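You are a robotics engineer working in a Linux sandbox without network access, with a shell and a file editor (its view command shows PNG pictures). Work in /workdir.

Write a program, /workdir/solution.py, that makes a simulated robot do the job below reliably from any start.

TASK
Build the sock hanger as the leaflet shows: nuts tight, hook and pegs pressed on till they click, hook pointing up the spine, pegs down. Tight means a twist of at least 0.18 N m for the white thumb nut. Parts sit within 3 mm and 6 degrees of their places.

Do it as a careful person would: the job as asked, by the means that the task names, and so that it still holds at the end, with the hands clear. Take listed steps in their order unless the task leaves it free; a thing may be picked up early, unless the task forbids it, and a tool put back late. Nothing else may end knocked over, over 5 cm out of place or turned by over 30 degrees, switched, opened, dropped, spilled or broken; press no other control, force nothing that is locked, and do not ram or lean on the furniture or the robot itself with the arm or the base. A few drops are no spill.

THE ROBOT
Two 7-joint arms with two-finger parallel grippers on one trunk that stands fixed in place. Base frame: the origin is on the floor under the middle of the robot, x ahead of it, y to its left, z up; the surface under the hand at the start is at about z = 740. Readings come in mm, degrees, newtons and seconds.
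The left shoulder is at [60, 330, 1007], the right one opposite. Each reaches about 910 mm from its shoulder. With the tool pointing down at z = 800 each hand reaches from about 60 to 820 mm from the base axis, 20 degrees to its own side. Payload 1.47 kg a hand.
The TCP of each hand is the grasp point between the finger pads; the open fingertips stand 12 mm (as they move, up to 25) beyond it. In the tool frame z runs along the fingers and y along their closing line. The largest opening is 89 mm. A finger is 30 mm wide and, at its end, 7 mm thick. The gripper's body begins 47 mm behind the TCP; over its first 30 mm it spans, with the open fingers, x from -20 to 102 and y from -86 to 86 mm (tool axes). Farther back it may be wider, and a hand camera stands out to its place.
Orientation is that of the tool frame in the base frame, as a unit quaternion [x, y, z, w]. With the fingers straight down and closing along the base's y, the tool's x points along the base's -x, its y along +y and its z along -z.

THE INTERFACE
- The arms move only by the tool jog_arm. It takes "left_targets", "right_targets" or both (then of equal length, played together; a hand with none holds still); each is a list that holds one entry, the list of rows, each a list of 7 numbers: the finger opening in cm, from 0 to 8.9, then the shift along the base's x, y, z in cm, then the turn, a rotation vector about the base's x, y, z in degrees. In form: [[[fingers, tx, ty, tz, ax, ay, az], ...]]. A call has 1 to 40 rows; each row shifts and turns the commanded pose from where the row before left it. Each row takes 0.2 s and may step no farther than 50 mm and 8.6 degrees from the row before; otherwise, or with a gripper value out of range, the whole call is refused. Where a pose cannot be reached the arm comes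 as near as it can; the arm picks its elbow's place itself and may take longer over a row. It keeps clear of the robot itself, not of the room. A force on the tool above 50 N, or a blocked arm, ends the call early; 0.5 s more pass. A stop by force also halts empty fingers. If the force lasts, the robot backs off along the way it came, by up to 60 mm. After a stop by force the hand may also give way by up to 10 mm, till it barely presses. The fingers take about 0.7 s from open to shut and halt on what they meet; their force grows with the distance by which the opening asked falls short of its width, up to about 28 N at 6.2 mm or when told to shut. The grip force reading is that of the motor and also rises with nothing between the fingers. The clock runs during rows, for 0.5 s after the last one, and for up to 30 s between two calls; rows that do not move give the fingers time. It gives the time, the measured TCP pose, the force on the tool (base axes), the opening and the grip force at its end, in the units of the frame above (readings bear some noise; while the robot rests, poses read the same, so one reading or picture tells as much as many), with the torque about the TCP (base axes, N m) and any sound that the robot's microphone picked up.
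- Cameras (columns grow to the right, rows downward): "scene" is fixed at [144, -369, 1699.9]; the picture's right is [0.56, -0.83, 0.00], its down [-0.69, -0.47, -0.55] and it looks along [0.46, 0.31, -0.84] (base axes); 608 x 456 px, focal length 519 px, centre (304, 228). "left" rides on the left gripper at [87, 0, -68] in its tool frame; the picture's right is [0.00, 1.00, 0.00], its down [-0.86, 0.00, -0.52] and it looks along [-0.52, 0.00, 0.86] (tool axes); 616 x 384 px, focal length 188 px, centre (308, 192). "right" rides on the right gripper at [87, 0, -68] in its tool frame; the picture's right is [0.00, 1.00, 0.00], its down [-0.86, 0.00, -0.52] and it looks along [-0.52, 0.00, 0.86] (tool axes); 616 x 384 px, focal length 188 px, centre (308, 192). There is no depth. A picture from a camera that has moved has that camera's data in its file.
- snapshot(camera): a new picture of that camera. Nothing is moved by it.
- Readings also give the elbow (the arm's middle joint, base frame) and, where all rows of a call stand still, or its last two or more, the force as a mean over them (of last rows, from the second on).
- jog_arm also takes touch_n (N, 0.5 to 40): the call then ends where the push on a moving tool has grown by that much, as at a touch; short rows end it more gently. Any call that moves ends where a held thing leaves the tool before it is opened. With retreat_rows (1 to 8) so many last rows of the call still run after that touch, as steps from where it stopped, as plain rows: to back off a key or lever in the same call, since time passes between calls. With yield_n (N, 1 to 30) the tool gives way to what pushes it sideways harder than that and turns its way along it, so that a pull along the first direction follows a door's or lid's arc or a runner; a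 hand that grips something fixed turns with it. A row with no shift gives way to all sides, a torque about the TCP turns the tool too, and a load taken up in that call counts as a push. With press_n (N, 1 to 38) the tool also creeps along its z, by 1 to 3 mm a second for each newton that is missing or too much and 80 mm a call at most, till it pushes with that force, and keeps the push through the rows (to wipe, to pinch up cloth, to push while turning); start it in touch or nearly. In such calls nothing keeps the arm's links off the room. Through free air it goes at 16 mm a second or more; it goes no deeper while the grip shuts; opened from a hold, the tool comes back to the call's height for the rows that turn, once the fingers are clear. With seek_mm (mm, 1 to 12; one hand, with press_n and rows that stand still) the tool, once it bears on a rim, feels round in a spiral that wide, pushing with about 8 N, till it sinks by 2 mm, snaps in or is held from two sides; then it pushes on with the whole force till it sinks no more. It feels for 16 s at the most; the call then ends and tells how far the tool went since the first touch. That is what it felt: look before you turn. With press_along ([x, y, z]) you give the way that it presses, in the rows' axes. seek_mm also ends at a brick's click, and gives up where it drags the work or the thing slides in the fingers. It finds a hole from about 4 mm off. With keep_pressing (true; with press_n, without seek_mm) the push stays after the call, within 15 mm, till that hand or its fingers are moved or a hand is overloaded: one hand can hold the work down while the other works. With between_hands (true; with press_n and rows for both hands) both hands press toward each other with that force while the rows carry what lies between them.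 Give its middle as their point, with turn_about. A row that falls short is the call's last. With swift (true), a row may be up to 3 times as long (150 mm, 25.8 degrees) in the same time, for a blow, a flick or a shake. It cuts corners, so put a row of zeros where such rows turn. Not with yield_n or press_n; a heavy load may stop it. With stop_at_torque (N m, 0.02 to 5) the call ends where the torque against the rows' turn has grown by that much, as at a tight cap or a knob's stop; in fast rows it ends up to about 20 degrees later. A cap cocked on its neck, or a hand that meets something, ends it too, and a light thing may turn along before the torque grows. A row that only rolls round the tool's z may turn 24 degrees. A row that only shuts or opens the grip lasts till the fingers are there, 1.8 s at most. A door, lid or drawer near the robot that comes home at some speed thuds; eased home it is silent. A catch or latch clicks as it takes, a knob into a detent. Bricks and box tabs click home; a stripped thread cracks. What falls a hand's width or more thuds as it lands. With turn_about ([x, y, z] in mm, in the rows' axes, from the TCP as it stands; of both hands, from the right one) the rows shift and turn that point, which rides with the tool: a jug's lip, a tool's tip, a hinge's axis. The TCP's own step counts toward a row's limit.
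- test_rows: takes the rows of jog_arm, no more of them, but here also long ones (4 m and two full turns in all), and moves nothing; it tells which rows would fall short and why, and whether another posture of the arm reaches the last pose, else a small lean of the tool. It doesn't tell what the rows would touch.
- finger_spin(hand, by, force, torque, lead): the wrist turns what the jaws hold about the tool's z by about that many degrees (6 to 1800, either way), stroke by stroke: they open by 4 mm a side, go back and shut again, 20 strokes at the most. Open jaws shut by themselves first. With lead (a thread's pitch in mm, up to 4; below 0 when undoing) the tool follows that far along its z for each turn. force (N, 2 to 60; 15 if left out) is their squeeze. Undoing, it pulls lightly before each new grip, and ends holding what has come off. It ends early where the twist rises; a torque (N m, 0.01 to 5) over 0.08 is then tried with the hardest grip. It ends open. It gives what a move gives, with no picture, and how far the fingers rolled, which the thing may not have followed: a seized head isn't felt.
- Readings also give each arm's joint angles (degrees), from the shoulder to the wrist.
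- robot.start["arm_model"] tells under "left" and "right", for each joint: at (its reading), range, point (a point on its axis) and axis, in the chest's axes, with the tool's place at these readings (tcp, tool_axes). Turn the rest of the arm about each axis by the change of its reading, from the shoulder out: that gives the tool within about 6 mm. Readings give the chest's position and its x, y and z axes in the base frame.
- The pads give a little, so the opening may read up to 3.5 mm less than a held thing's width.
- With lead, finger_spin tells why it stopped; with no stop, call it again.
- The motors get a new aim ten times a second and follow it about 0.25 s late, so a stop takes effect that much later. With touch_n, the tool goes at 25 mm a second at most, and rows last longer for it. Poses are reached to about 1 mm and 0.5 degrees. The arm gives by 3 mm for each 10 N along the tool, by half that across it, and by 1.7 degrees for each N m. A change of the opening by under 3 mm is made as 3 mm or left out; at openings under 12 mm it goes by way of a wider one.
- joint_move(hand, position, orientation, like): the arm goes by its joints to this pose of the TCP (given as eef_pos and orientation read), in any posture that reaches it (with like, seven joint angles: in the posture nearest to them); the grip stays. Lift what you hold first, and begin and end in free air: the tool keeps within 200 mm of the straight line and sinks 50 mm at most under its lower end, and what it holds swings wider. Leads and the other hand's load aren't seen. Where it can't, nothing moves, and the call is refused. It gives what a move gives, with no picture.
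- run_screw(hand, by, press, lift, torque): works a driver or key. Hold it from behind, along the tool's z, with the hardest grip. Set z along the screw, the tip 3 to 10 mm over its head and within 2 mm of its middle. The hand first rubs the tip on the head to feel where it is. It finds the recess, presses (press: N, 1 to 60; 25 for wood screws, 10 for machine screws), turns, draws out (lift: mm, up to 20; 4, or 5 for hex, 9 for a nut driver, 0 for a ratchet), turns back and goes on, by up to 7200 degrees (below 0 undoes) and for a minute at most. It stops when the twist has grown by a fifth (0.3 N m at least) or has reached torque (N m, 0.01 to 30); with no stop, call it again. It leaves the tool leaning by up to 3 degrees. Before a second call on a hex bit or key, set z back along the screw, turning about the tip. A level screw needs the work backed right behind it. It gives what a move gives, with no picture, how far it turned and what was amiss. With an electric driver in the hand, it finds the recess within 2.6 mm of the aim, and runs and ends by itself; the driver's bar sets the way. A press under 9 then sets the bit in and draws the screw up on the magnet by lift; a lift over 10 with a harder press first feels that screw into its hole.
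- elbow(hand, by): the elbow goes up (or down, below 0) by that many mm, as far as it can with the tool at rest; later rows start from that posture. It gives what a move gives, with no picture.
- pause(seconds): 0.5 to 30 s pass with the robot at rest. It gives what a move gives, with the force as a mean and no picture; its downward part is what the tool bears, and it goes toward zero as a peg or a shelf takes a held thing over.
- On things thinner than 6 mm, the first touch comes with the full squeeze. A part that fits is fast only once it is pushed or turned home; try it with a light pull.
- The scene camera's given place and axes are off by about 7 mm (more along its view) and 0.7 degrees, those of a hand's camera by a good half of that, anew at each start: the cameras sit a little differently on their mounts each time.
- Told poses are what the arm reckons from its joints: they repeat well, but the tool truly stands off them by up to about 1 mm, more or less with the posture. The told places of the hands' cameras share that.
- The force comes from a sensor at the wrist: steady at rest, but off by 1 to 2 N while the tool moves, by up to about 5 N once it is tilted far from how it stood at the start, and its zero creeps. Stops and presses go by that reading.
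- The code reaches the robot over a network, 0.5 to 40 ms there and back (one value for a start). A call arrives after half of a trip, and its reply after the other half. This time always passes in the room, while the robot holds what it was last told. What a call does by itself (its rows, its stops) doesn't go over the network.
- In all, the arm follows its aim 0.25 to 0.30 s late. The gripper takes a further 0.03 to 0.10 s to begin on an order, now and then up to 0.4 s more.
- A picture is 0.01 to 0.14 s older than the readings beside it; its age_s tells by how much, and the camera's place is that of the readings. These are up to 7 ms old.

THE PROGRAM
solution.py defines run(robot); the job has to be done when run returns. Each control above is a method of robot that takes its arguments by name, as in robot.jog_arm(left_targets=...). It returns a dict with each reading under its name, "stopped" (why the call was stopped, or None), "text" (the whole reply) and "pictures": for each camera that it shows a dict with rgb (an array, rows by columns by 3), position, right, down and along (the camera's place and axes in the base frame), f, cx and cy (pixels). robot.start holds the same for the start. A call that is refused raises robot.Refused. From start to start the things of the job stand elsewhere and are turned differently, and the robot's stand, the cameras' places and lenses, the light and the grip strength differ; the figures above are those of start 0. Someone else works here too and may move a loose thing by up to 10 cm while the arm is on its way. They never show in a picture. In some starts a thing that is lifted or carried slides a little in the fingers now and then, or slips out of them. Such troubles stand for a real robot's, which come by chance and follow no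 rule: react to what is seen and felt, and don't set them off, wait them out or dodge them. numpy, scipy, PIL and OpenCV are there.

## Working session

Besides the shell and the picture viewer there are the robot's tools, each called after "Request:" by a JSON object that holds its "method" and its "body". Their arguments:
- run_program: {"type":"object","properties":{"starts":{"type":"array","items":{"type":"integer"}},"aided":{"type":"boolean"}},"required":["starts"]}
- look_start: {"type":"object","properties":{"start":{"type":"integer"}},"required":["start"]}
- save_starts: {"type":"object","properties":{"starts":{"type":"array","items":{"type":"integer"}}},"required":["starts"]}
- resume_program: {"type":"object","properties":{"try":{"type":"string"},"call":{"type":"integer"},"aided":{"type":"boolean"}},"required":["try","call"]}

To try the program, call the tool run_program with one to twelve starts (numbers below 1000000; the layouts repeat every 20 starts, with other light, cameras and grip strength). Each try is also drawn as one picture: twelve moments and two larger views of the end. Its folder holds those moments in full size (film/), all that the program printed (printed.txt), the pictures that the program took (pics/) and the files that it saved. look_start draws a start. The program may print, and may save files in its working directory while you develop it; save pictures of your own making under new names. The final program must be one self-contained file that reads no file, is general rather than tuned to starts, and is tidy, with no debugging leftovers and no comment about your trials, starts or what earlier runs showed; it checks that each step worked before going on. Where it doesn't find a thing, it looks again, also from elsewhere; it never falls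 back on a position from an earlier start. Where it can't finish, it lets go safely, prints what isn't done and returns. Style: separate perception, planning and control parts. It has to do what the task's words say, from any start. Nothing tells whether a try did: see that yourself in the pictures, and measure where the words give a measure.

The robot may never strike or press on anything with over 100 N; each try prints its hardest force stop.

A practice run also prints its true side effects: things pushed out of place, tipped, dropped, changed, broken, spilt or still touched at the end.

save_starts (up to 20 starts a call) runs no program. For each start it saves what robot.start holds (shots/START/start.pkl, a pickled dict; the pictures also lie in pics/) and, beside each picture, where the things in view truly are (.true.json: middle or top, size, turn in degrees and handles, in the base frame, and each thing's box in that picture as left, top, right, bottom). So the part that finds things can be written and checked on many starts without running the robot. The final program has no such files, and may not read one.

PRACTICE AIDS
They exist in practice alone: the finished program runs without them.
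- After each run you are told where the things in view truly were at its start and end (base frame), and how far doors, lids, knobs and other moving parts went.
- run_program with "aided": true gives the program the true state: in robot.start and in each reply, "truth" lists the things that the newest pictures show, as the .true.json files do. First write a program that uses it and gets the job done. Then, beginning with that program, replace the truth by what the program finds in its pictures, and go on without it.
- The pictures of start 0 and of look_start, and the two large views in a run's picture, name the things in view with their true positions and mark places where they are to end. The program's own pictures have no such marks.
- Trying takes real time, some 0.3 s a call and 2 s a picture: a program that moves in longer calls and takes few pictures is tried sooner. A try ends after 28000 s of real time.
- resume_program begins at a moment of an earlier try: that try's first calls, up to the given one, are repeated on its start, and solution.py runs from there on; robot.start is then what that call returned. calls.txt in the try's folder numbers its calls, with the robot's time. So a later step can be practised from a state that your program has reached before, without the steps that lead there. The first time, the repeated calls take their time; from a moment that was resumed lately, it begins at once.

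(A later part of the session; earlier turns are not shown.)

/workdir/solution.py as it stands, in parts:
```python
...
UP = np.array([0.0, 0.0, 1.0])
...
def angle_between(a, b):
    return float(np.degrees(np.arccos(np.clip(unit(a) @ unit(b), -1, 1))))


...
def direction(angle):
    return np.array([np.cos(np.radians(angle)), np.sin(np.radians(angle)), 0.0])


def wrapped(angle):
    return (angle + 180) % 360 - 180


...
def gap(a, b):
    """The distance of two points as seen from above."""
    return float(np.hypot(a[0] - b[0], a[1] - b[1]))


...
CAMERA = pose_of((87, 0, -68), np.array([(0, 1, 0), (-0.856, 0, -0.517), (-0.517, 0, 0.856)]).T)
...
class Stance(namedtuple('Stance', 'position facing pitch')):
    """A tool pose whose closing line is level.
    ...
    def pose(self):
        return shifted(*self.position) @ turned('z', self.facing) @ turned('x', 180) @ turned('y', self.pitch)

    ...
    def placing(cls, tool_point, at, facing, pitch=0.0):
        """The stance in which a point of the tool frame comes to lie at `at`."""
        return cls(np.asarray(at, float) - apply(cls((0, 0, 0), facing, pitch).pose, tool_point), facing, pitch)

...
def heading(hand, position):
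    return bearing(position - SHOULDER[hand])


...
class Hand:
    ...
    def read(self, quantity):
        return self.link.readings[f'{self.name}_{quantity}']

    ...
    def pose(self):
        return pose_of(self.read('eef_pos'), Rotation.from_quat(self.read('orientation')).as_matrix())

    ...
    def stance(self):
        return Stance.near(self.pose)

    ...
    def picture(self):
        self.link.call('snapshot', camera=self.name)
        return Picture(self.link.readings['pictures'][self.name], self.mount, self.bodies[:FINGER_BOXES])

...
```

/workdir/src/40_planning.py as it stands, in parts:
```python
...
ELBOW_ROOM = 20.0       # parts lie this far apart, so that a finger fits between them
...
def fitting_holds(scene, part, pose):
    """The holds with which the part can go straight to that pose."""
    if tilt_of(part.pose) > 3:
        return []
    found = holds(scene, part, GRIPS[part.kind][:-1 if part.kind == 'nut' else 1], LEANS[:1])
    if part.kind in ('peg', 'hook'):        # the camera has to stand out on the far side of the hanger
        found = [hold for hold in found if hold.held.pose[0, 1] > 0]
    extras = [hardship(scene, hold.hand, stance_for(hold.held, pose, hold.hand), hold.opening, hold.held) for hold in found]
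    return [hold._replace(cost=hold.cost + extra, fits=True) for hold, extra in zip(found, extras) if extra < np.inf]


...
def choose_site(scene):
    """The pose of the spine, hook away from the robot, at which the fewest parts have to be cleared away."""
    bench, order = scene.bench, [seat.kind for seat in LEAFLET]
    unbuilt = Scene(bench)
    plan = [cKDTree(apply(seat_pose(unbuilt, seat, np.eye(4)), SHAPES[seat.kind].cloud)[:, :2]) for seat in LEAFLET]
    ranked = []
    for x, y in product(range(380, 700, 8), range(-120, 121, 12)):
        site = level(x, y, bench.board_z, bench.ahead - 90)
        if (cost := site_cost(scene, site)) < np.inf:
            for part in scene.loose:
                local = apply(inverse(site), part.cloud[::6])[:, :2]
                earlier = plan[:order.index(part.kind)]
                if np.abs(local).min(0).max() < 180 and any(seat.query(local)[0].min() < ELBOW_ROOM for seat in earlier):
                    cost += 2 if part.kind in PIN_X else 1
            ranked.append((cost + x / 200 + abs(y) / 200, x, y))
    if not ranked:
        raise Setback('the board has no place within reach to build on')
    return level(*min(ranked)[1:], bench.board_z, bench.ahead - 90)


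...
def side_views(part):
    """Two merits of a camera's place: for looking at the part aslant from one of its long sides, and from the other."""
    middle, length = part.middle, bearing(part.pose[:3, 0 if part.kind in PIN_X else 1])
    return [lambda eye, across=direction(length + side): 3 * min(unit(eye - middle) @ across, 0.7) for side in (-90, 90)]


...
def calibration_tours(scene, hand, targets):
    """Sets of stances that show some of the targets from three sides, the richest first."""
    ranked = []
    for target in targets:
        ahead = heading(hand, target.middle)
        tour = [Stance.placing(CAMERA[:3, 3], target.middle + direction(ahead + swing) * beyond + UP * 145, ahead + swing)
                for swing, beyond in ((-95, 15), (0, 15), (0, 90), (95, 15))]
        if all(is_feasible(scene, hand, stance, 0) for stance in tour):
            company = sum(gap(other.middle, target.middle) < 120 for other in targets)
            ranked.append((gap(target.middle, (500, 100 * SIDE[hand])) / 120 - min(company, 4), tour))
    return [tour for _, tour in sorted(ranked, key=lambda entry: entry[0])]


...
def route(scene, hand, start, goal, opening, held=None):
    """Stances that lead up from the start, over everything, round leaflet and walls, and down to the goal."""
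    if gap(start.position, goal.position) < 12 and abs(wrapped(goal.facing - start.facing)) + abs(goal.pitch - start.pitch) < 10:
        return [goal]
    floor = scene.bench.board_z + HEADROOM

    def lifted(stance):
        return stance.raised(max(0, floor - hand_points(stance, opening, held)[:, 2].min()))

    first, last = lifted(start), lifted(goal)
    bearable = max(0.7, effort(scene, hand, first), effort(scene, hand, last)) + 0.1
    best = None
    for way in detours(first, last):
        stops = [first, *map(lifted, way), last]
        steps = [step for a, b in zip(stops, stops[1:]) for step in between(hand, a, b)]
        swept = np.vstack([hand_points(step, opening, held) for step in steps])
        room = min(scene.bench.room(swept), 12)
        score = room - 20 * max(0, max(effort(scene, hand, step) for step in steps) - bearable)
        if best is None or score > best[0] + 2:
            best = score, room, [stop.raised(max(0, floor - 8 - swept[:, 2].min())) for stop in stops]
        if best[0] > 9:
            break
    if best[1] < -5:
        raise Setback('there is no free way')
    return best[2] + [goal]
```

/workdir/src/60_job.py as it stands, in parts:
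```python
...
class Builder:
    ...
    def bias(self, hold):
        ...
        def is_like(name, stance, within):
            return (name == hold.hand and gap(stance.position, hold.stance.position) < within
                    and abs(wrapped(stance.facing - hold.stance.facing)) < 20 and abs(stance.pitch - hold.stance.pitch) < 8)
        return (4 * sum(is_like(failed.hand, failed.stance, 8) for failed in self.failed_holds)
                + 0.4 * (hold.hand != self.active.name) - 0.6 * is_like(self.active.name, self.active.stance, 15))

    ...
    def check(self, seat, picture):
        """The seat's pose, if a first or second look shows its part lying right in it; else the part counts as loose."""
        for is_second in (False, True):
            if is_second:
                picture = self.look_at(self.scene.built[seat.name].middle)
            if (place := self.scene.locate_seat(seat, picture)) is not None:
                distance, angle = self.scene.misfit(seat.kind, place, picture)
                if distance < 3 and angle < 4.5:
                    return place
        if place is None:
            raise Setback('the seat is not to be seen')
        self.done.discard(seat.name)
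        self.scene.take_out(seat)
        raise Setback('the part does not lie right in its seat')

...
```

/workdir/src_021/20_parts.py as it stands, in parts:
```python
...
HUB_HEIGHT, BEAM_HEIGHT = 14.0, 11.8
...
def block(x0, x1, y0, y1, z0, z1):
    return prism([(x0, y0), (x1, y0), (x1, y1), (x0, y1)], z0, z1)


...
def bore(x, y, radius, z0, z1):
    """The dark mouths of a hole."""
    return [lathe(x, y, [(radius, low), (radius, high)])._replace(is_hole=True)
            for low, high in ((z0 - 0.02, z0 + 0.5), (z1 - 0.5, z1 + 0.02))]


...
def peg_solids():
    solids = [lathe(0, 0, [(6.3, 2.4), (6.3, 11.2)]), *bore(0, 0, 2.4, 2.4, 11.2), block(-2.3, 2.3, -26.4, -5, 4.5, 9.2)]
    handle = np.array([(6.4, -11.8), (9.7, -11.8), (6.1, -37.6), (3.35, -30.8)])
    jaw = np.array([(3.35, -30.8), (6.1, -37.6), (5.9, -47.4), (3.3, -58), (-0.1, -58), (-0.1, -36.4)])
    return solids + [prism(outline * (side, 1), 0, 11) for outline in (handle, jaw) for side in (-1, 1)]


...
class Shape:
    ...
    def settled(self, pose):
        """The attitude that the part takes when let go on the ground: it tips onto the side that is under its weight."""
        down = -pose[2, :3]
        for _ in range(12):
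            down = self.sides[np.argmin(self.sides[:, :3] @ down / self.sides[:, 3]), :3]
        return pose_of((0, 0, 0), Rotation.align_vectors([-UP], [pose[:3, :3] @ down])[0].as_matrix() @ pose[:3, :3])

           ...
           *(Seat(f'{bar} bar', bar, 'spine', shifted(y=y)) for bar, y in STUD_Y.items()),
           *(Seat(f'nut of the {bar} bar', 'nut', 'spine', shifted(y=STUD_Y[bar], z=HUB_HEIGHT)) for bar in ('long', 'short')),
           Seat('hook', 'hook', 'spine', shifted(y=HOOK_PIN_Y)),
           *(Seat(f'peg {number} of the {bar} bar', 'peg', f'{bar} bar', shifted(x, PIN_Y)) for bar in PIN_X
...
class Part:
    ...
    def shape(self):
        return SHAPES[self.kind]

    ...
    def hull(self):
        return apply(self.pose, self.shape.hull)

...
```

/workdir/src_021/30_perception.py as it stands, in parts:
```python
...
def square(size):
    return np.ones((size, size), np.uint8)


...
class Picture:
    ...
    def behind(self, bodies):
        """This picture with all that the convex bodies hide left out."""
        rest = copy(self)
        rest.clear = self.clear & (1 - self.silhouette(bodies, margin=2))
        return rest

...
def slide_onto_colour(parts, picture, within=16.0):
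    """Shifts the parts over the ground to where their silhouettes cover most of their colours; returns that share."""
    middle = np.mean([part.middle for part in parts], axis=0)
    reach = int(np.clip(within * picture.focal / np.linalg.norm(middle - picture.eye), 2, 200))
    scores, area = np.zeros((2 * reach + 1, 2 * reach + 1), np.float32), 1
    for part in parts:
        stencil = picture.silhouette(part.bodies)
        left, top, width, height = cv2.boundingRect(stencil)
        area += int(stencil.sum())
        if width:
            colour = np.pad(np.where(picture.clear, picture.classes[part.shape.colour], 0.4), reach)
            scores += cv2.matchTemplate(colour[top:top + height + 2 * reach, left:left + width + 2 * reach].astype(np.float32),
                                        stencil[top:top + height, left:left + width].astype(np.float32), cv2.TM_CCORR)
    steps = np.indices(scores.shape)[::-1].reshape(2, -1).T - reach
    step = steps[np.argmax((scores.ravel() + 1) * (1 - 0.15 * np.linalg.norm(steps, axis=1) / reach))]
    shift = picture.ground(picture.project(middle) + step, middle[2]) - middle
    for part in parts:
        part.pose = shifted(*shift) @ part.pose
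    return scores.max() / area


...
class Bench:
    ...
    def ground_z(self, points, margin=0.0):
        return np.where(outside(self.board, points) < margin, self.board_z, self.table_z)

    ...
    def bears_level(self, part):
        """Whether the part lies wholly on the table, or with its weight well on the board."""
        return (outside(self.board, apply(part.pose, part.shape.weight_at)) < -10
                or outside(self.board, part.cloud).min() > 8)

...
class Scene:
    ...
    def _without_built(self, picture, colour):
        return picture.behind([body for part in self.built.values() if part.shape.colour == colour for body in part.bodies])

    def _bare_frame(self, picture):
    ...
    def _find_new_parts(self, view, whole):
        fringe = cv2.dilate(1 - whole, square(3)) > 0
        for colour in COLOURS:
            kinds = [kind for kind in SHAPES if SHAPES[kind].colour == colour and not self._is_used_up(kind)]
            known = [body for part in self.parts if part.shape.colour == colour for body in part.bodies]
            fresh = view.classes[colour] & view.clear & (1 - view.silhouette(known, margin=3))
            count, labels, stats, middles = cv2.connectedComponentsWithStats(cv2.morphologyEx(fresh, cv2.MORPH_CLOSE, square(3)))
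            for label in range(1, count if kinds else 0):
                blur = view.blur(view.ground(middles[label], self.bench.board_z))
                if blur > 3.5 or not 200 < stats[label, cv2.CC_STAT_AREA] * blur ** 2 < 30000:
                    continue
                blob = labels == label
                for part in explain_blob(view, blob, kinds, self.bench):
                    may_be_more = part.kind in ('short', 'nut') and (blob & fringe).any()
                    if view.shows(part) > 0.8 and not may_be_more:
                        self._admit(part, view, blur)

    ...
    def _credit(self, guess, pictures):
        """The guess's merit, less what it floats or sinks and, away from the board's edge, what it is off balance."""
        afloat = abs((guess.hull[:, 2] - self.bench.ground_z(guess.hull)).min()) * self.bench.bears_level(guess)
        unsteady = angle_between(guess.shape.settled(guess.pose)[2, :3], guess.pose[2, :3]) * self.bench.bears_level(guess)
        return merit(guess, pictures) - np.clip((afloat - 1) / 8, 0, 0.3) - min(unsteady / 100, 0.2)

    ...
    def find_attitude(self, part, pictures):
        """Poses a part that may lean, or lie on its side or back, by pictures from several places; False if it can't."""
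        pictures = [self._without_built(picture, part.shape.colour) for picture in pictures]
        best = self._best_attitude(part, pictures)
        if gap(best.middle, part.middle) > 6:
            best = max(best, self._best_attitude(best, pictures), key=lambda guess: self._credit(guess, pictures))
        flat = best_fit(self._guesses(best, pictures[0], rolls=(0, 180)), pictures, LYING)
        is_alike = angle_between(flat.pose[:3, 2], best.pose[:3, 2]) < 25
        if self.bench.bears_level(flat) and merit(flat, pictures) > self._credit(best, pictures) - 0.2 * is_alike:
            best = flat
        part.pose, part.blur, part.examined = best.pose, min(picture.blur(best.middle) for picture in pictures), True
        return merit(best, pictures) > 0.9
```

```bash
cd /workdir && python - <<'EOF'
def sub(f,a,b):
    f='src/'+f; s=open(f).read(); assert s.count(a)==1,(f,a,s.count(a)); open(f,'w').write(s.replace(a,b))
sub('20_parts.py',"*bore(0, 0, 2.4, 2.4, 11.2), block(-2.3,","*bore(0, 0, 2.4, 2.4, 11.2),\n              block(-2.3,")
sub('20_parts.py',"The attitude that the part takes when let go on the ground: it tips onto the side that is under its weight.","The attitude that the part takes when let go on the ground: it tips onto the side under its weight.")
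sub('20_parts.py',"z=HUB_HEIGHT)) for bar in ('long', 'short')),","z=HUB_HEIGHT))\n             for bar in ('long', 'short')),")
sub('30_perception.py',"""            scores += cv2.matchTemplate(colour[top:top + height + 2 * reach, left:left + width + 2 * reach].astype(np.float32),
                                        stencil[top:top + height, left:left + width].astype(np.float32), cv2.TM_CCORR)
""","""            field = colour[top:top + height + 2 * reach, left:left + width + 2 * reach]
            stencil = stencil[top:top + height, left:left + width]
            scores += cv2.matchTemplate(field.astype(np.float32), stencil.astype(np.float32), cv2.TM_CCORR)
""")
sub('30_perception.py',"""        return picture.behind([body for part in self.built.values() if part.shape.colour == colour for body in part.bodies])
""","""        alike = [part for part in self.built.values() if part.shape.colour == colour]
        return picture.behind([body for part in alike for body in part.bodies])
""")
sub('30_perception.py',"""            count, labels, stats, middles = cv2.connectedComponentsWithStats(cv2.morphologyEx(fresh, cv2.MORPH_CLOSE, square(3)))
""","""            fresh = cv2.morphologyEx(fresh, cv2.MORPH_CLOSE, square(3))
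            count, labels, stats, middles = cv2.connectedComponentsWithStats(fresh)
""")
sub('30_perception.py',"""        afloat = abs((guess.hull[:, 2] - self.bench.ground_z(guess.hull)).min()) * self.bench.bears_level(guess)
        unsteady = angle_between(guess.shape.settled(guess.pose)[2, :3], guess.pose[2, :3]) * self.bench.bears_level(guess)
""","""        on_level = self.bench.bears_level(guess)
        afloat = on_level * abs((guess.hull[:, 2] - self.bench.ground_z(guess.hull)).min())
        unsteady = on_level * angle_between(guess.shape.settled(guess.pose)[2, :3], guess.pose[2, :3])
""")
sub('30_perception.py',"Poses a part that may lean, or lie on its side or back, by pictures from several places; False if it can't.","Poses a part that may lean, or lie on its side or back, by several pictures; False if it can't.")
sub('40_planning.py',"hold.opening, hold.held) for hold in found]","hold.opening, hold.held)\n              for hold in found]")
sub('40_planning.py',"""                earlier = plan[:order.index(part.kind)]
                if np.abs(local).min(0).max() < 180 and any(seat.query(local)[0].min() < ELBOW_ROOM for seat in earlier):
""","""                earlier = plan[:order.index(part.kind)] if np.abs(local).min(0).max() < 180 else []
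                if any(seat.query(local)[0].min() < ELBOW_ROOM for seat in earlier):
""")
sub('40_planning.py',"@ across, 0.7) for side in (-90, 90)]","@ across, 0.7)\n            for side in (-90, 90)]")
sub('40_planning.py',"""        ahead = heading(hand, target.middle)
        tour = [Stance.placing(CAMERA[:3, 3], target.middle + direction(ahead + swing) * beyond + UP * 145, ahead + swing)
""","""        ahead, above = heading(hand, target.middle), target.middle + UP * 145
        tour = [Stance.placing(CAMERA[:3, 3], above + direction(ahead + swing) * beyond, ahead + swing)
""")
sub('40_planning.py',"""    if gap(start.position, goal.position) < 12 and abs(wrapped(goal.facing - start.facing)) + abs(goal.pitch - start.pitch) < 10:
""","""    turn = abs(wrapped(goal.facing - start.facing)) + abs(goal.pitch - start.pitch)
    if gap(start.position, goal.position) < 12 and turn < 10:
""")
sub('60_job.py',"""                    and abs(wrapped(stance.facing - hold.stance.facing)) < 20 and abs(stance.pitch - hold.stance.pitch) < 8)
""","""                    and abs(wrapped(stance.facing - hold.stance.facing)) < 20
                    and abs(stance.pitch - hold.stance.pitch) < 8)
""")
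sub('60_job.py',"The seat's pose, if a first or second look shows its part lying right in it; else the part counts as loose.","The seat's pose, if one of two looks shows its part lying right in it; else the part counts as loose.")
EOF
for f in src/*.py; do awk -v f=$f 'length>120{print f":"FNR": "$0}' $f; done; ./build.sh dbg; python -c "import ast;ast.parse(open('/workdir/solution.py').read())"; timeout 500 python t6.py 2>&1 | tail -5 | cut -c1-200
```

```text
2310 solution.py
```

Request:
{"method": "run_program", "body": {"starts": [40,43,44,46,48,52,57,58,30,31,34,45], "aided": true}}

```text
start 40: the program ran to its end; ended at 1244 s after 567 calls; force stops 0; side effects: none; picture: runs/024_start40/film.png
truly, at the start (base frame, mm): white hanger spine middle [680.0, 2.0, 763.0], turned -13.0 degrees; short teal bar middle [693.0, 455.0, 756.0], turned 148.0 degrees; long teal bar middle [653.0, 326.0, 757.0], turned -2.0 degrees; white thumb nut middle [679.0, 144.0, 759.0], turned 124.0 degrees; pink hanger peg middle [767.0, -69.0, 756.0], turned 58.0 degrees; pink hanger peg middle [627.0, -310.0, 756.0], turned 63.0 degrees; pink hanger peg middle [623.0, -400.0, 746.0], turned 80.0 degrees; pink hanger peg middle [734.0, -345.0, 746.0], turned 106.0 degrees; white thumb nut middle [537.0, 191.0, 759.0], turned -104.0 degrees; pink hanger peg middle [639.0, -121.0, 756.0], turned 84.0 degrees; pink hanger peg middle [743.0, -279.0, 756.0], turned -84.0 degrees; pink hanger peg middle [450.0, -156.0, 746.0], turned 8.0 degrees; pink hanger peg middle [545.0, -303.0, 756.0], turned -30.0 degrees; pink hanger peg middle [524.0, -125.0, 756.0], turned -34.0 degrees; pink hanger peg middle [523.0, -218.0, 756.0], turned -54.0 degrees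; white hanger hook middle [490.0, 125.0, 758.0], turned -79.0 degrees
truly, at the end (base frame, mm): white hanger spine middle [603.0, 4.0, 764.0], turned -88.0 degrees; short teal bar middle [623.0, 5.0, 757.0], turned -88.0 degrees; long teal bar middle [535.0, 2.0, 757.0], turned -88.0 degrees; white thumb nut middle [541.0, 2.0, 773.0], turned -158.0 degrees; pink hanger peg middle [501.0, -35.0, 756.0], turned -88.0 degrees; pink hanger peg middle [497.0, 86.0, 756.0], turned -89.0 degrees; pink hanger peg middle [498.0, 36.0, 756.0], turned -87.0 degrees; pink hanger peg middle [503.0, -84.0, 756.0], turned -88.0 degrees; white thumb nut middle [629.0, 5.0, 773.0], turned -143.0 degrees; pink hanger peg middle [584.0, 108.0, 756.0], turned -88.0 degrees; pink hanger peg middle [495.0, 134.0, 756.0], turned -87.0 degrees; pink hanger peg middle [505.0, -133.0, 756.0], turned -89.0 degrees; pink hanger peg middle [592.0, -100.0, 756.0], turned -89.0 degrees; pink hanger peg middle [590.0, -44.0, 756.0], turned -88.0 degrees; pink hanger peg middle [586.0, 51.0, 756.0], turned -88.0 degrees; white hanger hook middle [704.0, 7.0, 758.0], turned -89.0 degrees
The sock hanger is built.
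t 1243.7 cpu 129

start 43: the program ran to its end; ended at 1104 s after 484 calls; force stops 0; side effects: none; picture: runs/024_start43/film.png
truly, at the start (base frame, mm): white hanger spine middle [622.0, -5.0, 763.0], turned 75.0 degrees; short teal bar middle [590.0, 442.0, 757.0], turned -147.0 degrees; long teal bar middle [565.0, 332.0, 757.0], turned 0.0 degrees; white thumb nut middle [389.0, 216.0, 749.0], turned -135.0 degrees; pink hanger peg middle [633.0, -116.0, 756.0], turned -105.0 degrees; pink hanger peg middle [451.0, -366.0, 746.0], turned -161.0 degrees; pink hanger peg middle [703.0, -151.0, 756.0], turned -166.0 degrees; pink hanger peg middle [591.0, -301.0, 756.0], turned -125.0 degrees; white thumb nut middle [512.0, 183.0, 759.0], turned 70.0 degrees; pink hanger peg middle [414.0, -122.0, 756.0], turned -10.0 degrees; pink hanger peg middle [468.0, -271.0, 756.0], turned -93.0 degrees; pink hanger peg middle [650.0, -241.0, 756.0], turned -96.0 degrees; pink hanger peg middle [421.0, -235.0, 756.0], turned 84.0 degrees; pink hanger peg middle [514.0, -129.0, 756.0], turned -100.0 degrees; pink hanger peg middle [700.0, -377.0, 746.0], turned -110.0 degrees; white hanger hook middle [662.0, 89.0, 758.0], turned -114.0 degrees
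truly, at the end (base frame, mm): white hanger spine middle [573.0, 1.0, 764.0], turned -92.0 degrees; short teal bar middle [593.0, 1.0, 757.0], turned -92.0 degrees; long teal bar middle [505.0, 3.0, 757.0], turned -92.0 degrees; white thumb nut middle [599.0, 0.0, 773.0], turned -162.0 degrees; pink hanger peg middle [562.0, 106.0, 756.0], turned -92.0 degrees; pink hanger peg middle [469.0, -32.0, 756.0], turned -91.0 degrees; pink hanger peg middle [556.0, -46.0, 756.0], turned -92.0 degrees; pink hanger peg middle [474.0, 138.0, 756.0], turned -92.0 degrees; white thumb nut middle [511.0, 3.0, 773.0], turned 87.0 degrees; pink hanger peg middle [467.0, -131.0, 756.0], turned -89.0 degrees; pink hanger peg middle [473.0, 89.0, 756.0], turned -92.0 degrees; pink hanger peg middle [553.0, -102.0, 756.0], turned -93.0 degrees; pink hanger peg middle [468.0, -81.0, 756.0], turned -91.0 degrees; pink hanger peg middle [559.0, 50.0, 756.0], turned -92.0 degrees; pink hanger peg middle [471.0, 40.0, 756.0], turned -92.0 degrees; white hanger hook middle [674.0, -3.0, 758.0], turned -93.0 degrees
The sock hanger is built.
t 1103.9 cpu 116

start 44: the program ran to its end; ended at 37 s after 30 calls; force stops 20, the hardest at 78 N; side effects: none; picture: runs/024_start44/film.png
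truly, at the start (base frame, mm): white hanger spine middle [597.0, 296.0, 763.0], turned -28.0 degrees; short teal bar middle [522.0, 524.0, 757.0], turned 10.0 degrees; long teal bar middle [613.0, 432.0, 757.0], turned 1.0 degrees; white thumb nut middle [514.0, 84.0, 759.0], turned 128.0 degrees; pink hanger peg middle [802.0, -119.0, 750.0], turned 78.0 degrees; pink hanger peg middle [536.0, -239.0, 754.0], turned -2.0 degrees; pink hanger peg middle [723.0, -78.0, 756.0], turned -8.0 degrees; pink hanger peg middle [727.0, -192.0, 756.0], turned -89.0 degrees; white thumb nut middle [730.0, 149.0, 759.0], turned -119.0 degrees; pink hanger peg middle [645.0, -19.0, 756.0], turned -69.0 degrees; pink hanger peg middle [566.0, -133.0, 756.0], turned -12.0 degrees; pink hanger peg middle [726.0, -288.0, 746.0], turned 107.0 degrees; pink hanger peg middle [468.0, -162.0, 756.0], turned 100.0 degrees; pink hanger peg middle [504.0, -29.0, 756.0], turned -82.0 degrees; pink hanger peg middle [634.0, -209.0, 756.0], turned 12.0 degrees; white hanger hook middle [746.0, 266.0, 758.0], turned -120.0 degrees
truly, at the end (base frame, mm): white hanger spine middle [597.0, 296.0, 763.0], turned -28.0 degrees; short teal bar middle [522.0, 524.0, 757.0], turned 10.0 degrees; long teal bar middle [613.0, 432.0, 757.0], turned 1.0 degrees; white thumb nut middle [514.0, 84.0, 759.0], turned 128.0 degrees; pink hanger peg middle [802.0, -119.0, 750.0], turned 78.0 degrees; pink hanger peg middle [536.0, -239.0, 754.0], turned -2.0 degrees; pink hanger peg middle [723.0, -78.0, 756.0], turned -8.0 degrees; pink hanger peg middle [727.0, -192.0, 756.0], turned -89.0 degrees; white thumb nut middle [730.0, 149.0, 759.0], turned -119.0 degrees; pink hanger peg middle [645.0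, -19.0, 756.0], turned -69.0 degrees; pink hanger peg middle [566.0, -133.0, 756.0], turned -12.0 degrees; pink hanger peg middle [726.0, -288.0, 746.0], turned 107.0 degrees; pink hanger peg middle [468.0, -162.0, 756.0], turned 100.0 degrees; pink hanger peg middle [504.0, -29.0, 756.0], turned -82.0 degrees; pink hanger peg middle [634.0, -209.0, 756.0], turned 12.0 degrees; white hanger hook middle [746.0, 266.0, 758.0], turned -120.0 degrees
l passed its limit at 67 N (the readings are from after the stop); the commanded pose is now the measured one
bench: the right hand was stopped in row 3 (right hand): the force on the tool passed its limit at 60 N (the readings are from after the stop); the commanded pose is now the measured one
hands: the right hand was stopped in row 3 (right hand): the force on the tool passed its limit at 64 N (the readings are from after the stop); the commanded pose is now the measured one
hands: the right hand was stopped in row 3 (right hand): the force on the tool passed its limit at 59 N (the readings are from after the stop); the commanded pose is now the measured one
hands: the right hand was stopped in row 3 (right hand): the force on the tool passed its limit at 61 N (the readings are from after the stop); the commanded pose is now the measured one
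hands: the right hand was stopped in row 3 (right hand): the force on the tool passed its limit at 59 N (the readings are from after the stop); the commanded pose is now the measured one
hands: the right hand was stopped in row 3 (right hand): the force on the tool passed its limit at 60 N (the readings are from after the stop); the commanded pose is now the measured one
hands: the right hand was stopped in row 3 (right hand): the force on the tool passed its limit at 59 N (the readings are from after the stop); the commanded pose is now the measured one
hands: the right hand was stopped in row 3 (right hand): the force on the tool passed its limit at 61 N (the readings are from after the stop); the commanded pose is now the measured one
hands: the right hand was stopped in row 3 (right hand): the force on the tool passed its limit at 58 N (the readings are from after the stop); the commanded pose is now the measured one
hands: the right hand was stopped in row 3 (right hand): the force on the tool passed its limit at 66 N (the readings are from after the stop); the commanded pose is now the measured one
hands: the right hand was stopped in row 3 (right hand): the force on the tool passed its limit at 62 N (the readings are from after the stop); the commanded pose is now the measured one
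Not done: spine, short bar, long bar, nut of the long bar, nut of the short bar, hook, peg 1 of the short bar, peg 2 of the short bar, peg 3 of the short bar, peg 4 of the short bar, peg 1 of the long bar, peg 2 of the long bar, peg 3 of the long bar, peg 4 of the long bar, peg 5 of the long bar, peg 6 of the long bar
t 37.4 cpu 1

start 46: the program ran to its end; ended at 1340 s after 559 calls; force stops 0; side effects: none; picture: runs/024_start46/film.png
truly, at the start (base frame, mm): white hanger spine middle [678.0, 151.0, 763.0], turned 26.0 degrees; short teal bar middle [613.0, 419.0, 757.0], turned -24.0 degrees; long teal bar middle [436.0, 252.0, 755.0], turned 94.0 degrees; white thumb nut middle [543.0, 136.0, 759.0], turned 130.0 degrees; pink hanger peg middle [766.0, -63.0, 756.0], turned 104.0 degrees; pink hanger peg middle [720.0, -204.0, 756.0], turned -173.0 degrees; pink hanger peg middle [701.0, -417.0, 746.0], turned -65.0 degrees; pink hanger peg middle [496.0, -394.0, 746.0], turned -94.0 degrees; white thumb nut middle [702.0, 312.0, 759.0], turned -107.0 degrees; pink hanger peg middle [568.0, -119.0, 756.0], turned 9.0 degrees; pink hanger peg middle [486.0, -246.0, 756.0], turned 177.0 degrees; pink hanger peg middle [539.0, -277.0, 756.0], turned -13.0 degrees; pink hanger peg middle [616.0, -273.0, 756.0], turned 89.0 degrees; pink hanger peg middle [458.0, -119.0, 755.0], turned -116.0 degrees; pink hanger peg middle [647.0, -142.0, 756.0], turned -63.0 degrees; white hanger hook middle [553.0, -28.0, 758.0], turned 79.0 degrees
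truly, at the end (base frame, mm): white hanger spine middle [611.0, 4.0, 764.0], turned -89.0 degrees; short teal bar middle [631.0, 4.0, 757.0], turned -88.0 degrees; long teal bar middle [543.0, 3.0, 757.0], turned -88.0 degrees; white thumb nut middle [549.0, 2.0, 773.0], turned -24.0 degrees; pink hanger peg middle [512.0, -133.0, 756.0], turned -87.0 degrees; pink hanger peg middle [597.0, -45.0, 756.0], turned -88.0 degrees; pink hanger peg middle [509.0, -33.0, 756.0], turned -91.0 degrees; pink hanger peg middle [506.0, 38.0, 756.0], turned -89.0 degrees; white thumb nut middle [637.0, 5.0, 773.0], turned -76.0 degrees; pink hanger peg middle [593.0, 108.0, 756.0], turned -91.0 degrees; pink hanger peg middle [504.0, 86.0, 756.0], turned -88.0 degrees; pink hanger peg middle [598.0, -100.0, 756.0], turned -89.0 degrees; pink hanger peg middle [511.0, -85.0, 756.0], turned -86.0 degrees; pink hanger peg middle [503.0, 135.0, 756.0], turned -88.0 degrees; pink hanger peg middle [594.0, 52.0, 756.0], turned -90.0 degrees; white hanger hook middle [712.0, 7.0, 758.0], turned -88.0 degrees
long bar: the fingers met something on their way down
peg 4 of the short bar: the right hand was stopped in row 7 (right hand): the held thing left the tool; the commanded pose is now the measured one
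The sock hanger is built.
t 1340.4 cpu 153

start 48: the program ran to its end; ended at 1413 s after 665 calls; force stops 0; side effects: none; picture: runs/024_start48/film.png
truly, at the start (base frame, mm): white hanger spine middle [649.0, 96.0, 763.0], turned 123.0 degrees; short teal bar middle [542.0, 465.0, 754.0], turned 165.0 degrees; long teal bar middle [615.0, 332.0, 757.0], turned 0.0 degrees; white thumb nut middle [546.0, 255.0, 759.0], turned 22.0 degrees; pink hanger peg middle [765.0, -128.0, 756.0], turned -111.0 degrees; pink hanger peg middle [495.0, -293.0, 756.0], turned -171.0 degrees; pink hanger peg middle [753.0, -218.0, 756.0], turned 18.0 degrees; pink hanger peg middle [714.0, -398.0, 746.0], turned -61.0 degrees; white thumb nut middle [533.0, 5.0, 759.0], turned -135.0 degrees; pink hanger peg middle [643.0, -112.0, 756.0], turned 3.0 degrees; pink hanger peg middle [643.0, -183.0, 756.0], turned -117.0 degrees; pink hanger peg middle [621.0, -241.0, 756.0], turned -90.0 degrees; pink hanger peg middle [582.0, -398.0, 746.0], turned -74.0 degrees; pink hanger peg middle [523.0, -113.0, 756.0], turned 77.0 degrees; pink hanger peg middle [671.0, -330.0, 756.0], turned 98.0 degrees; white hanger hook middle [666.0, 210.0, 758.0], turned -179.0 degrees
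truly, at the end (base frame, mm): white hanger spine middle [591.0, 4.0, 764.0], turned -72.0 degrees; short teal bar middle [610.0, 10.0, 757.0], turned -73.0 degrees; long teal bar middle [526.0, -17.0, 757.0], turned -70.0 degrees; white thumb nut middle [615.0, 12.0, 773.0], turned 14.0 degrees; pink hanger peg middle [539.0, -154.0, 756.0], turned -71.0 degrees; pink hanger peg middle [464.0, 51.0, 756.0], turned -70.0 degrees; pink hanger peg middle [447.0, 97.0, 756.0], turned -70.0 degrees; pink hanger peg middle [505.0, -62.0, 756.0], turned -72.0 degrees; white thumb nut middle [532.0, -15.0, 773.0], turned -115.0 degrees; pink hanger peg middle [591.0, -46.0, 756.0], turned -72.0 degrees; pink hanger peg middle [562.0, 46.0, 756.0], turned -73.0 degrees; pink hanger peg middle [607.0, -99.0, 756.0], turned -72.0 degrees; pink hanger peg middle [480.0, 6.0, 756.0], turned -71.0 degrees; pink hanger peg middle [545.0, 99.0, 756.0], turned -72.0 degrees; pink hanger peg middle [522.0, -108.0, 756.0], turned -70.0 degrees; white hanger hook middle [687.0, 36.0, 758.0], turned -71.0 degrees
short bar: the left hand was stopped in row 8 (left hand): the held thing left the tool; the commanded pose is now the measured one
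peg 4 of the short bar: the right hand was stopped in row 5 (right hand): the held thing left the tool; the commanded pose is now the measured one
The long bar may be left a little out of square.
The sock hanger is built.
t 1412.6 cpu 137

start 52: the program ran to its end; ended at 1204 s after 523 calls; force stops 0; side effects: none; picture: runs/024_start52/film.png
truly, at the start (base frame, mm): white hanger spine middle [610.0, -45.0, 763.0], turned 81.0 degrees; short teal bar middle [504.0, 453.0, 756.0], turned 34.0 degrees; long teal bar middle [565.0, 332.0, 757.0], turned 0.0 degrees; white thumb nut middle [566.0, 243.0, 759.0], turned -16.0 degrees; pink hanger peg middle [742.0, -171.0, 751.0], turned -95.0 degrees; pink hanger peg middle [430.0, -289.0, 756.0], turned -119.0 degrees; pink hanger peg middle [597.0, -395.0, 746.0], turned 129.0 degrees; pink hanger peg middle [563.0, -232.0, 756.0], turned -14.0 degrees; white thumb nut middle [644.0, 15.0, 759.0], turned 136.0 degrees; pink hanger peg middle [554.0, -118.0, 756.0], turned -134.0 degrees; pink hanger peg middle [666.0, -225.0, 756.0], turned -171.0 degrees; pink hanger peg middle [672.0, -351.0, 750.0], turned 43.0 degrees; pink hanger peg middle [524.0, -346.0, 751.0], turned -145.0 degrees; pink hanger peg middle [473.0, -137.0, 756.0], turned -90.0 degrees; pink hanger peg middle [398.0, -232.0, 752.0], turned 108.0 degrees; white hanger hook middle [585.0, 138.0, 758.0], turned 3.0 degrees
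truly, at the end (base frame, mm): white hanger spine middle [557.0, -43.0, 764.0], turned -87.0 degrees; short teal bar middle [577.0, -43.0, 757.0], turned -87.0 degrees; long teal bar middle [490.0, -47.0, 757.0], turned -87.0 degrees; white thumb nut middle [583.0, -42.0, 773.0], turned -60.0 degrees; pink hanger peg middle [450.0, 35.0, 756.0], turned -85.0 degrees; pink hanger peg middle [447.0, 85.0, 756.0], turned -88.0 degrees; pink hanger peg middle [452.0, -12.0, 756.0], turned -90.0 degrees; pink hanger peg middle [539.0, 4.0, 756.0], turned -88.0 degrees; white thumb nut middle [495.0, -46.0, 773.0], turned 115.0 degrees; pink hanger peg middle [537.0, 60.0, 756.0], turned -88.0 degrees; pink hanger peg middle [544.0, -92.0, 756.0], turned -88.0 degrees; pink hanger peg middle [462.0, -183.0, 756.0], turned -87.0 degrees; pink hanger peg middle [459.0, -134.0, 756.0], turned -88.0 degrees; pink hanger peg middle [547.0, -148.0, 756.0], turned -88.0 degrees; pink hanger peg middle [456.0, -85.0, 756.0], turned -88.0 degrees; white hanger hook middle [658.0, -38.0, 758.0], turned -87.0 degrees
The sock hanger is built.
t 1204.2 cpu 116

start 57: the program ran to its end; ended at 1341 s after 621 calls; force stops 0; side effects: none; picture: runs/024_start57/film.png
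truly, at the start (base frame, mm): white hanger spine middle [438.0, 252.0, 763.0], turned -179.0 degrees; short teal bar middle [414.0, 531.0, 757.0], turned 18.0 degrees; long teal bar middle [465.0, 432.0, 757.0], turned 0.0 degrees; white thumb nut middle [332.0, 147.0, 759.0], turned 30.0 degrees; pink hanger peg middle [615.0, 201.0, 756.0], turned 44.0 degrees; pink hanger peg middle [472.0, -286.0, 746.0], turned -37.0 degrees; pink hanger peg middle [576.0, -321.0, 746.0], turned -133.0 degrees; pink hanger peg middle [521.0, -173.0, 756.0], turned 91.0 degrees; white thumb nut middle [350.0, 242.0, 759.0], turned 163.0 degrees; pink hanger peg middle [421.0, -20.0, 756.0], turned -97.0 degrees; pink hanger peg middle [387.0, -217.0, 756.0], turned 22.0 degrees; pink hanger peg middle [309.0, -133.0, 756.0], turned -63.0 degrees; pink hanger peg middle [391.0, -126.0, 756.0], turned -100.0 degrees; pink hanger peg middle [313.0, -36.0, 756.0], turned -5.0 degrees; pink hanger peg middle [528.0, -224.0, 756.0], turned -91.0 degrees; white hanger hook middle [516.0, 85.0, 758.0], turned 132.0 degrees
truly, at the end (base frame, mm): white hanger spine middle [437.0, 16.0, 764.0], turned -74.0 degrees; short teal bar middle [456.0, 21.0, 757.0], turned -74.0 degrees; long teal bar middle [372.0, -4.0, 757.0], turned -72.0 degrees; white thumb nut middle [377.0, -2.0, 773.0], turned 128.0 degrees; pink hanger peg middle [365.0, -96.0, 756.0], turned -70.0 degrees; pink hanger peg middle [296.0, 113.0, 756.0], turned -72.0 degrees; pink hanger peg middle [312.0, 66.0, 756.0], turned -73.0 degrees; pink hanger peg middle [327.0, 19.0, 756.0], turned -72.0 degrees; white thumb nut middle [462.0, 23.0, 773.0], turned 128.0 degrees; pink hanger peg middle [394.0, 111.0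, 756.0], turned -73.0 degrees; pink hanger peg middle [451.0, -88.0, 756.0], turned -74.0 degrees; pink hanger peg middle [381.0, -142.0, 756.0], turned -71.0 degrees; pink hanger peg middle [409.0, 58.0, 756.0], turned -74.0 degrees; pink hanger peg middle [350.0, -49.0, 756.0], turned -71.0 degrees; pink hanger peg middle [435.0, -35.0, 756.0], turned -74.0 degrees; white hanger hook middle [534.0, 44.0, 758.0], turned -74.0 degrees
peg 4 of the long bar: the part has shifted in the fingers
The long bar may be left a little out of square.
The sock hanger is built.
t 1340.9 cpu 131

start 58: the program ran to its end; ended at 1230 s after 558 calls; force stops 0; side effects: none; picture: runs/024_start58/film.png
truly, at the start (base frame, mm): white hanger spine middle [440.0, -6.0, 763.0], turned -8.0 degrees; short teal bar middle [523.0, 298.0, 757.0], turned -177.0 degrees; long teal bar middle [565.0, 232.0, 757.0], turned 0.0 degrees; white thumb nut middle [566.0, -22.0, 759.0], turned -22.0 degrees; pink hanger peg middle [705.0, -212.0, 756.0], turned 64.0 degrees; pink hanger peg middle [631.0, -306.0, 756.0], turned -91.0 degrees; pink hanger peg middle [571.0, -512.0, 746.0], turned 61.0 degrees; pink hanger peg middle [415.0, -344.0, 756.0], turned 21.0 degrees; white thumb nut middle [630.0, 24.0, 759.0], turned 33.0 degrees; pink hanger peg middle [499.0, -214.0, 756.0], turned 1.0 degrees; pink hanger peg middle [495.0, -440.0, 754.0], turned -4.0 degrees; pink hanger peg middle [665.0, -504.0, 746.0], turned -177.0 degrees; pink hanger peg middle [687.0, -397.0, 756.0], turned 106.0 degrees; pink hanger peg middle [391.0, -237.0, 751.0], turned 97.0 degrees; pink hanger peg middle [568.0, -254.0, 756.0], turned -56.0 degrees; white hanger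 hook middle [586.0, -117.0, 758.0], turned 68.0 degrees
truly, at the end (base frame, mm): white hanger spine middle [604.0, 28.0, 764.0], turned 139.0 degrees; short teal bar middle [590.0, 13.0, 757.0], turned 139.0 degrees; long teal bar middle [649.0, 79.0, 757.0], turned 141.0 degrees; white thumb nut middle [645.0, 74.0, 773.0], turned 161.0 degrees; pink hanger peg middle [706.0, -212.0, 756.0], turned 64.0 degrees; pink hanger peg middle [631.0, -306.0, 756.0], turned -91.0 degrees; pink hanger peg middle [571.0, -512.0, 746.0], turned 61.0 degrees; pink hanger peg middle [416.0, -344.0, 756.0], turned 21.0 degrees; white thumb nut middle [587.0, 8.0, 780.0], turned -115.0 degrees; pink hanger peg middle [500.0, -214.0, 756.0], turned 1.0 degrees; pink hanger peg middle [495.0, -442.0, 754.0], turned -5.0 degrees; pink hanger peg middle [665.0, -504.0, 746.0], turned -177.0 degrees; pink hanger peg middle [688.0, -397.0, 756.0], turned 106.0 degrees; pink hanger peg middle [390.0, -237.0, 751.0], turned 97.0 degrees; pink hanger peg middle [569.0, -254.0, 756.0], turned -56.0 degrees; white hanger hook middle [661.0, -90.0, 758.0], turned -135.0 degrees
nut of the short bar: the seat is not to be seen or not free
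nut of the short bar: the seat is not to be seen or not free
nut of the short bar: the seat is not to be seen or not free
nut of the short bar: the seat is not to be seen or not free
nut of the short bar: the seat is not to be seen or not free
nut of the short bar: the left hand was stopped in row 3 (left hand): the held thing left the tool; the commanded pose is now the measured one
nut of the short bar: the seat is not to be seen or not free
nut of the short bar: the seat is not to be seen or not free
nut of the short bar: the seat is not to be seen or not free
nut of the short bar: the seat is not to be seen or not free
Not done: nut of the short bar, hook, peg 1 of the short bar, peg 2 of the short bar, peg 3 of the short bar, peg 4 of the short bar, peg 1 of the long bar, peg 2 of the long bar, peg 3 of the long bar, peg 4 of the long bar, peg 5 of the long bar, peg 6 of the long bar
t 1230.3 cpu 286

start 30: the program ran to its end; ended at 1245 s after 557 calls; force stops 0; side effects: none; picture: runs/024_start30/film.png
truly, at the start (base frame, mm): white hanger spine middle [608.0, -90.0, 763.0], turned 61.0 degrees; short teal bar middle [509.0, 410.0, 754.0], turned 10.0 degrees; long teal bar middle [503.0, 281.0, 757.0], turned 0.0 degrees; white thumb nut middle [368.0, -5.0, 759.0], turned 87.0 degrees; pink hanger peg middle [793.0, -222.0, 746.0], turned -72.0 degrees; pink hanger peg middle [650.0, -223.0, 756.0], turned -113.0 degrees; pink hanger peg middle [632.0, -456.0, 746.0], turned 167.0 degrees; pink hanger peg middle [627.0, -294.0, 756.0], turned -21.0 degrees; white thumb nut middle [383.0, 165.0, 759.0], turned -169.0 degrees; pink hanger peg middle [345.0, -181.0, 748.0], turned -98.0 degrees; pink hanger peg middle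 [485.0, -460.0, 746.0], turned 18.0 degrees; pink hanger peg middle [415.0, -292.0, 756.0], turned 129.0 degrees; pink hanger peg middle [559.0, -305.0, 756.0], turned -72.0 degrees; pink hanger peg middle [477.0, -192.0, 756.0], turned 168.0 degrees; pink hanger peg middle [335.0, -296.0, 746.0], turned 155.0 degrees; white hanger hook middle [644.0, 173.0, 758.0], turned 82.0 degrees
truly, at the end (base frame, mm): white hanger spine middle [507.0, 12.0, 764.0], turned -87.0 degrees; short teal bar middle [527.0, 13.0, 757.0], turned -88.0 degrees; long teal bar middle [439.0, 9.0, 757.0], turned -88.0 degrees; white thumb nut middle [445.0, 9.0, 773.0], turned 71.0 degrees; pink hanger peg middle [407.0, -77.0, 756.0], turned -87.0 degrees; pink hanger peg middle [490.0, 60.0, 756.0], turned -88.0 degrees; pink hanger peg middle [405.0, -28.0, 756.0], turned -88.0 degrees; pink hanger peg middle [497.0, -92.0, 756.0], turned -89.0 degrees; white thumb nut middle [533.0, 13.0, 773.0], turned 169.0 degrees; pink hanger peg middle [408.0, -125.0, 756.0], turned -89.0 degrees; pink hanger peg middle [403.0, 45.0, 756.0], turned -91.0 degrees; pink hanger peg middle [402.0, 93.0, 756.0], turned -88.0 degrees; pink hanger peg middle [494.0, -36.0, 756.0], turned -88.0 degrees; pink hanger peg middle [488.0, 116.0, 756.0], turned -88.0 degrees; pink hanger peg middle [400.0, 142.0, 756.0], turned -89.0 degrees; white hanger hook middle [608.0, 17.0, 758.0], turned -87.0 degrees
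peg 6 of the long bar: the fingers did not close on the part
peg 6 of the long bar: the fingers did not close on the part
The sock hanger is built.
t 1245.1 cpu 110

start 31: the program ran to its end; ended at 1511 s after 687 calls; force stops 0; side effects: none; picture: runs/024_start31/film.png
truly, at the start (base frame, mm): white hanger spine middle [542.0, 230.0, 763.0], turned -5.0 degrees; short teal bar middle [565.0, 497.0, 757.0], turned 0.0 degrees; long teal bar middle [565.0, 432.0, 757.0], turned 0.0 degrees; white thumb nut middle [401.0, 389.0, 753.0], turned 89.0 degrees; pink hanger peg middle [750.0, -34.0, 746.0], turned -12.0 degrees; pink hanger peg middle [669.0, -89.0, 756.0], turned -90.0 degrees; pink hanger peg middle [702.0, -297.0, 746.0], turned 151.0 degrees; pink hanger peg middle [689.0, -227.0, 756.0], turned 89.0 degrees; white thumb nut middle [450.0, 241.0, 759.0], turned -123.0 degrees; pink hanger peg middle [571.0, -37.0, 756.0], turned -90.0 degrees; pink hanger peg middle [587.0, -271.0, 746.0], turned -101.0 degrees; pink hanger peg middle [395.0, -121.0, 750.0], turned -90.0 degrees; pink hanger peg middle [673.0, -130.0, 756.0], turned 82.0 degrees; pink hanger peg middle [444.0, -14.0, 756.0], turned 134.0 degrees; pink hanger peg middle [476.0, -122.0, 756.0], turned 11.0 degrees; white hanger hook middle [701.0, 311.0, 758.0], turned 37.0 degrees
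truly, at the end (base frame, mm): white hanger spine middle [558.0, -4.0, 764.0], turned -74.0 degrees; short teal bar middle [577.0, 1.0, 757.0], turned -74.0 degrees; long teal bar middle [493.0, -23.0, 757.0], turned -71.0 degrees; white thumb nut middle [583.0, 3.0, 773.0], turned 87.0 degrees; pink hanger peg middle [502.0, -161.0, 756.0], turned -72.0 degrees; pink hanger peg middle [530.0, 37.0, 756.0], turned -72.0 degrees; pink hanger peg middle [433.0, 46.0, 756.0], turned -70.0 degrees; pink hanger peg middle [471.0, -69.0, 756.0], turned -71.0 degrees; white thumb nut middle [498.0, -21.0, 773.0], turned -161.0 degrees; pink hanger peg middle [571.0, -107.0, 756.0], turned -76.0 degrees; pink hanger peg middle [417.0, 92.0, 756.0], turned -70.0 degrees; pink hanger peg middle [486.0, -114.0, 756.0], turned -74.0 degrees; pink hanger peg middle [448.0, 1.0, 756.0], turned -73.0 degrees; pink hanger peg middle [515.0, 91.0, 756.0], turned -73.0 degrees; pink hanger peg middle [556.0, -54.0, 756.0], turned -74.0 degrees; white hanger hook middle [655.0, 25.0, 758.0], turned -73.0 degrees
short bar: the left hand was stopped in row 3 (left hand): the held thing left the tool; the commanded pose is now the measured one
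short bar: the left hand was stopped in row 5 (left hand): the held thing left the tool; the commanded pose is now the measured one
The long bar may be left a little out of square.
The sock hanger is built.
t 1511.3 cpu 148

start 34: the program ran to its end; ended at 1148 s after 501 calls; force stops 0; side effects: none; picture: runs/024_start34/film.png
truly, at the start (base frame, mm): white hanger spine middle [605.0, 182.0, 763.0], turned 1.0 degrees; short teal bar middle [543.0, 434.0, 757.0], turned 12.0 degrees; long teal bar middle [465.0, 332.0, 757.0], turned 0.0 degrees; white thumb nut middle [315.0, 276.0, 759.0], turned 31.0 degrees; pink hanger peg middle [698.0, -282.0, 746.0], turned 43.0 degrees; pink hanger peg middle [372.0, -321.0, 756.0], turned -34.0 degrees; pink hanger peg middle [602.0, -387.0, 746.0], turned 107.0 degrees; pink hanger peg middle [600.0, -296.0, 756.0], turned 147.0 degrees; white thumb nut middle [365.0, 212.0, 759.0], turned 36.0 degrees; pink hanger peg middle [313.0, -127.0, 756.0], turned -176.0 degrees; pink hanger peg middle [297.0, -304.0, 748.0], turned -90.0 degrees; pink hanger peg middle [464.0, -190.0, 756.0], turned -92.0 degrees; pink hanger peg middle [369.0, -243.0, 756.0], turned -35.0 degrees; pink hanger peg middle [483.0, -120.0, 756.0], turned 149.0 degrees; pink hanger peg middle [452.0, -405.0, 746.0], turned 39.0 degrees; white hanger hook middle [468.0, 174.0, 758.0], turned 63.0 degrees
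truly, at the end (base frame, mm): white hanger spine middle [448.0, 9.0, 764.0], turned -86.0 degrees; short teal bar middle [468.0, 10.0, 757.0], turned -86.0 degrees; long teal bar middle [381.0, 4.0, 757.0], turned -86.0 degrees; white thumb nut middle [474.0, 11.0, 773.0], turned -10.0 degrees; pink hanger peg middle [340.0, 86.0, 756.0], turned -86.0 degrees; pink hanger peg middle [336.0, 135.0, 756.0], turned -86.0 degrees; pink hanger peg middle [348.0, -35.0, 756.0], turned -85.0 degrees; pink hanger peg middle [440.0, -95.0, 756.0], turned -89.0 degrees; white thumb nut middle [386.0, 5.0, 773.0], turned -30.0 degrees; pink hanger peg middle [352.0, -84.0, 756.0], turned -84.0 degrees; pink hanger peg middle [355.0, -132.0, 756.0], turned -86.0 degrees; pink hanger peg middle [429.0, 56.0, 756.0], turned -87.0 degrees; pink hanger peg middle [436.0, -41.0, 756.0], turned -85.0 degrees; pink hanger peg middle [426.0, 112.0, 756.0], turned -86.0 degrees; pink hanger peg middle [343.0, 38.0, 756.0], turned -88.0 degrees; white hanger hook middle [549.0, 15.0, 758.0], turned -87.0 degrees
The sock hanger is built.
t 1148.3 cpu 117

start 45: the program ran to its end; ended at 1291 s after 618 calls; force stops 0; side effects: none; picture: runs/024_start45/film.png
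truly, at the start (base frame, mm): white hanger spine middle [673.0, -128.0, 763.0], turned 90.0 degrees; short teal bar middle [563.0, 349.0, 756.0], turned 28.0 degrees; long teal bar middle [613.0, 235.0, 757.0], turned 0.0 degrees; white thumb nut middle [485.0, 24.0, 759.0], turned 28.0 degrees; pink hanger peg middle [806.0, -327.0, 746.0], turned 107.0 degrees; pink hanger peg middle [677.0, -330.0, 756.0], turned -162.0 degrees; pink hanger peg middle [647.0, -503.0, 746.0], turned 161.0 degrees; pink hanger peg middle [574.0, -516.0, 746.0], turned 8.0 degrees; white thumb nut middle [739.0, 52.0, 759.0], turned 48.0 degrees; pink hanger peg middle [618.0, -234.0, 756.0], turned -90.0 degrees; pink hanger peg middle [570.0, -391.0, 756.0], turned -118.0 degrees; pink hanger peg middle [588.0, -305.0, 756.0], turned -166.0 degrees; pink hanger peg middle [746.0, -489.0, 746.0], turned 74.0 degrees; pink hanger peg middle [520.0, -224.0, 756.0], turned 111.0 degrees; pink hanger peg middle [503.0, -289.0, 756.0], turned -118.0 degrees; white hanger hook middle [680.0, -37.0, 758.0], turned -4.0 degrees
truly, at the end (base frame, mm): white hanger spine middle [579.0, -21.0, 764.0], turned -80.0 degrees; short teal bar middle [599.0, -18.0, 757.0], turned -80.0 degrees; long teal bar middle [513.0, -34.0, 757.0], turned -79.0 degrees; white thumb nut middle [518.0, -33.0, 773.0], turned 76.0 degrees; pink hanger peg middle [504.0, -172.0, 756.0], turned -78.0 degrees; pink hanger peg middle [582.0, -126.0, 756.0], turned -80.0 degrees; pink hanger peg middle [471.0, -5.0, 756.0], turned -79.0 degrees; pink hanger peg middle [461.0, 43.0, 756.0], turned -80.0 degrees; white thumb nut middle [605.0, -17.0, 773.0], turned -67.0 degrees; pink hanger peg middle [546.0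, 78.0, 756.0], turned -80.0 degrees; pink hanger peg middle [452.0, 91.0, 756.0], turned -79.0 degrees; pink hanger peg middle [555.0, 23.0, 756.0], turned -80.0 degrees; pink hanger peg middle [495.0, -124.0, 756.0], turned -79.0 degrees; pink hanger peg middle [485.0, -76.0, 756.0], turned -79.0 degrees; pink hanger peg middle [572.0, -71.0, 756.0], turned -79.0 degrees; white hanger hook middle [679.0, -3.0, 758.0], turned -80.0 degrees
peg 2 of the short bar: the right hand was stopped in row 3 (right hand): the held thing left the tool; the commanded pose is now the measured one
peg 6 of the long bar: the right hand was stopped in row 18 (right hand): the held thing left the tool; the commanded pose is now the measured one
The sock hanger is built.
t 1290.8 cpu 142
```

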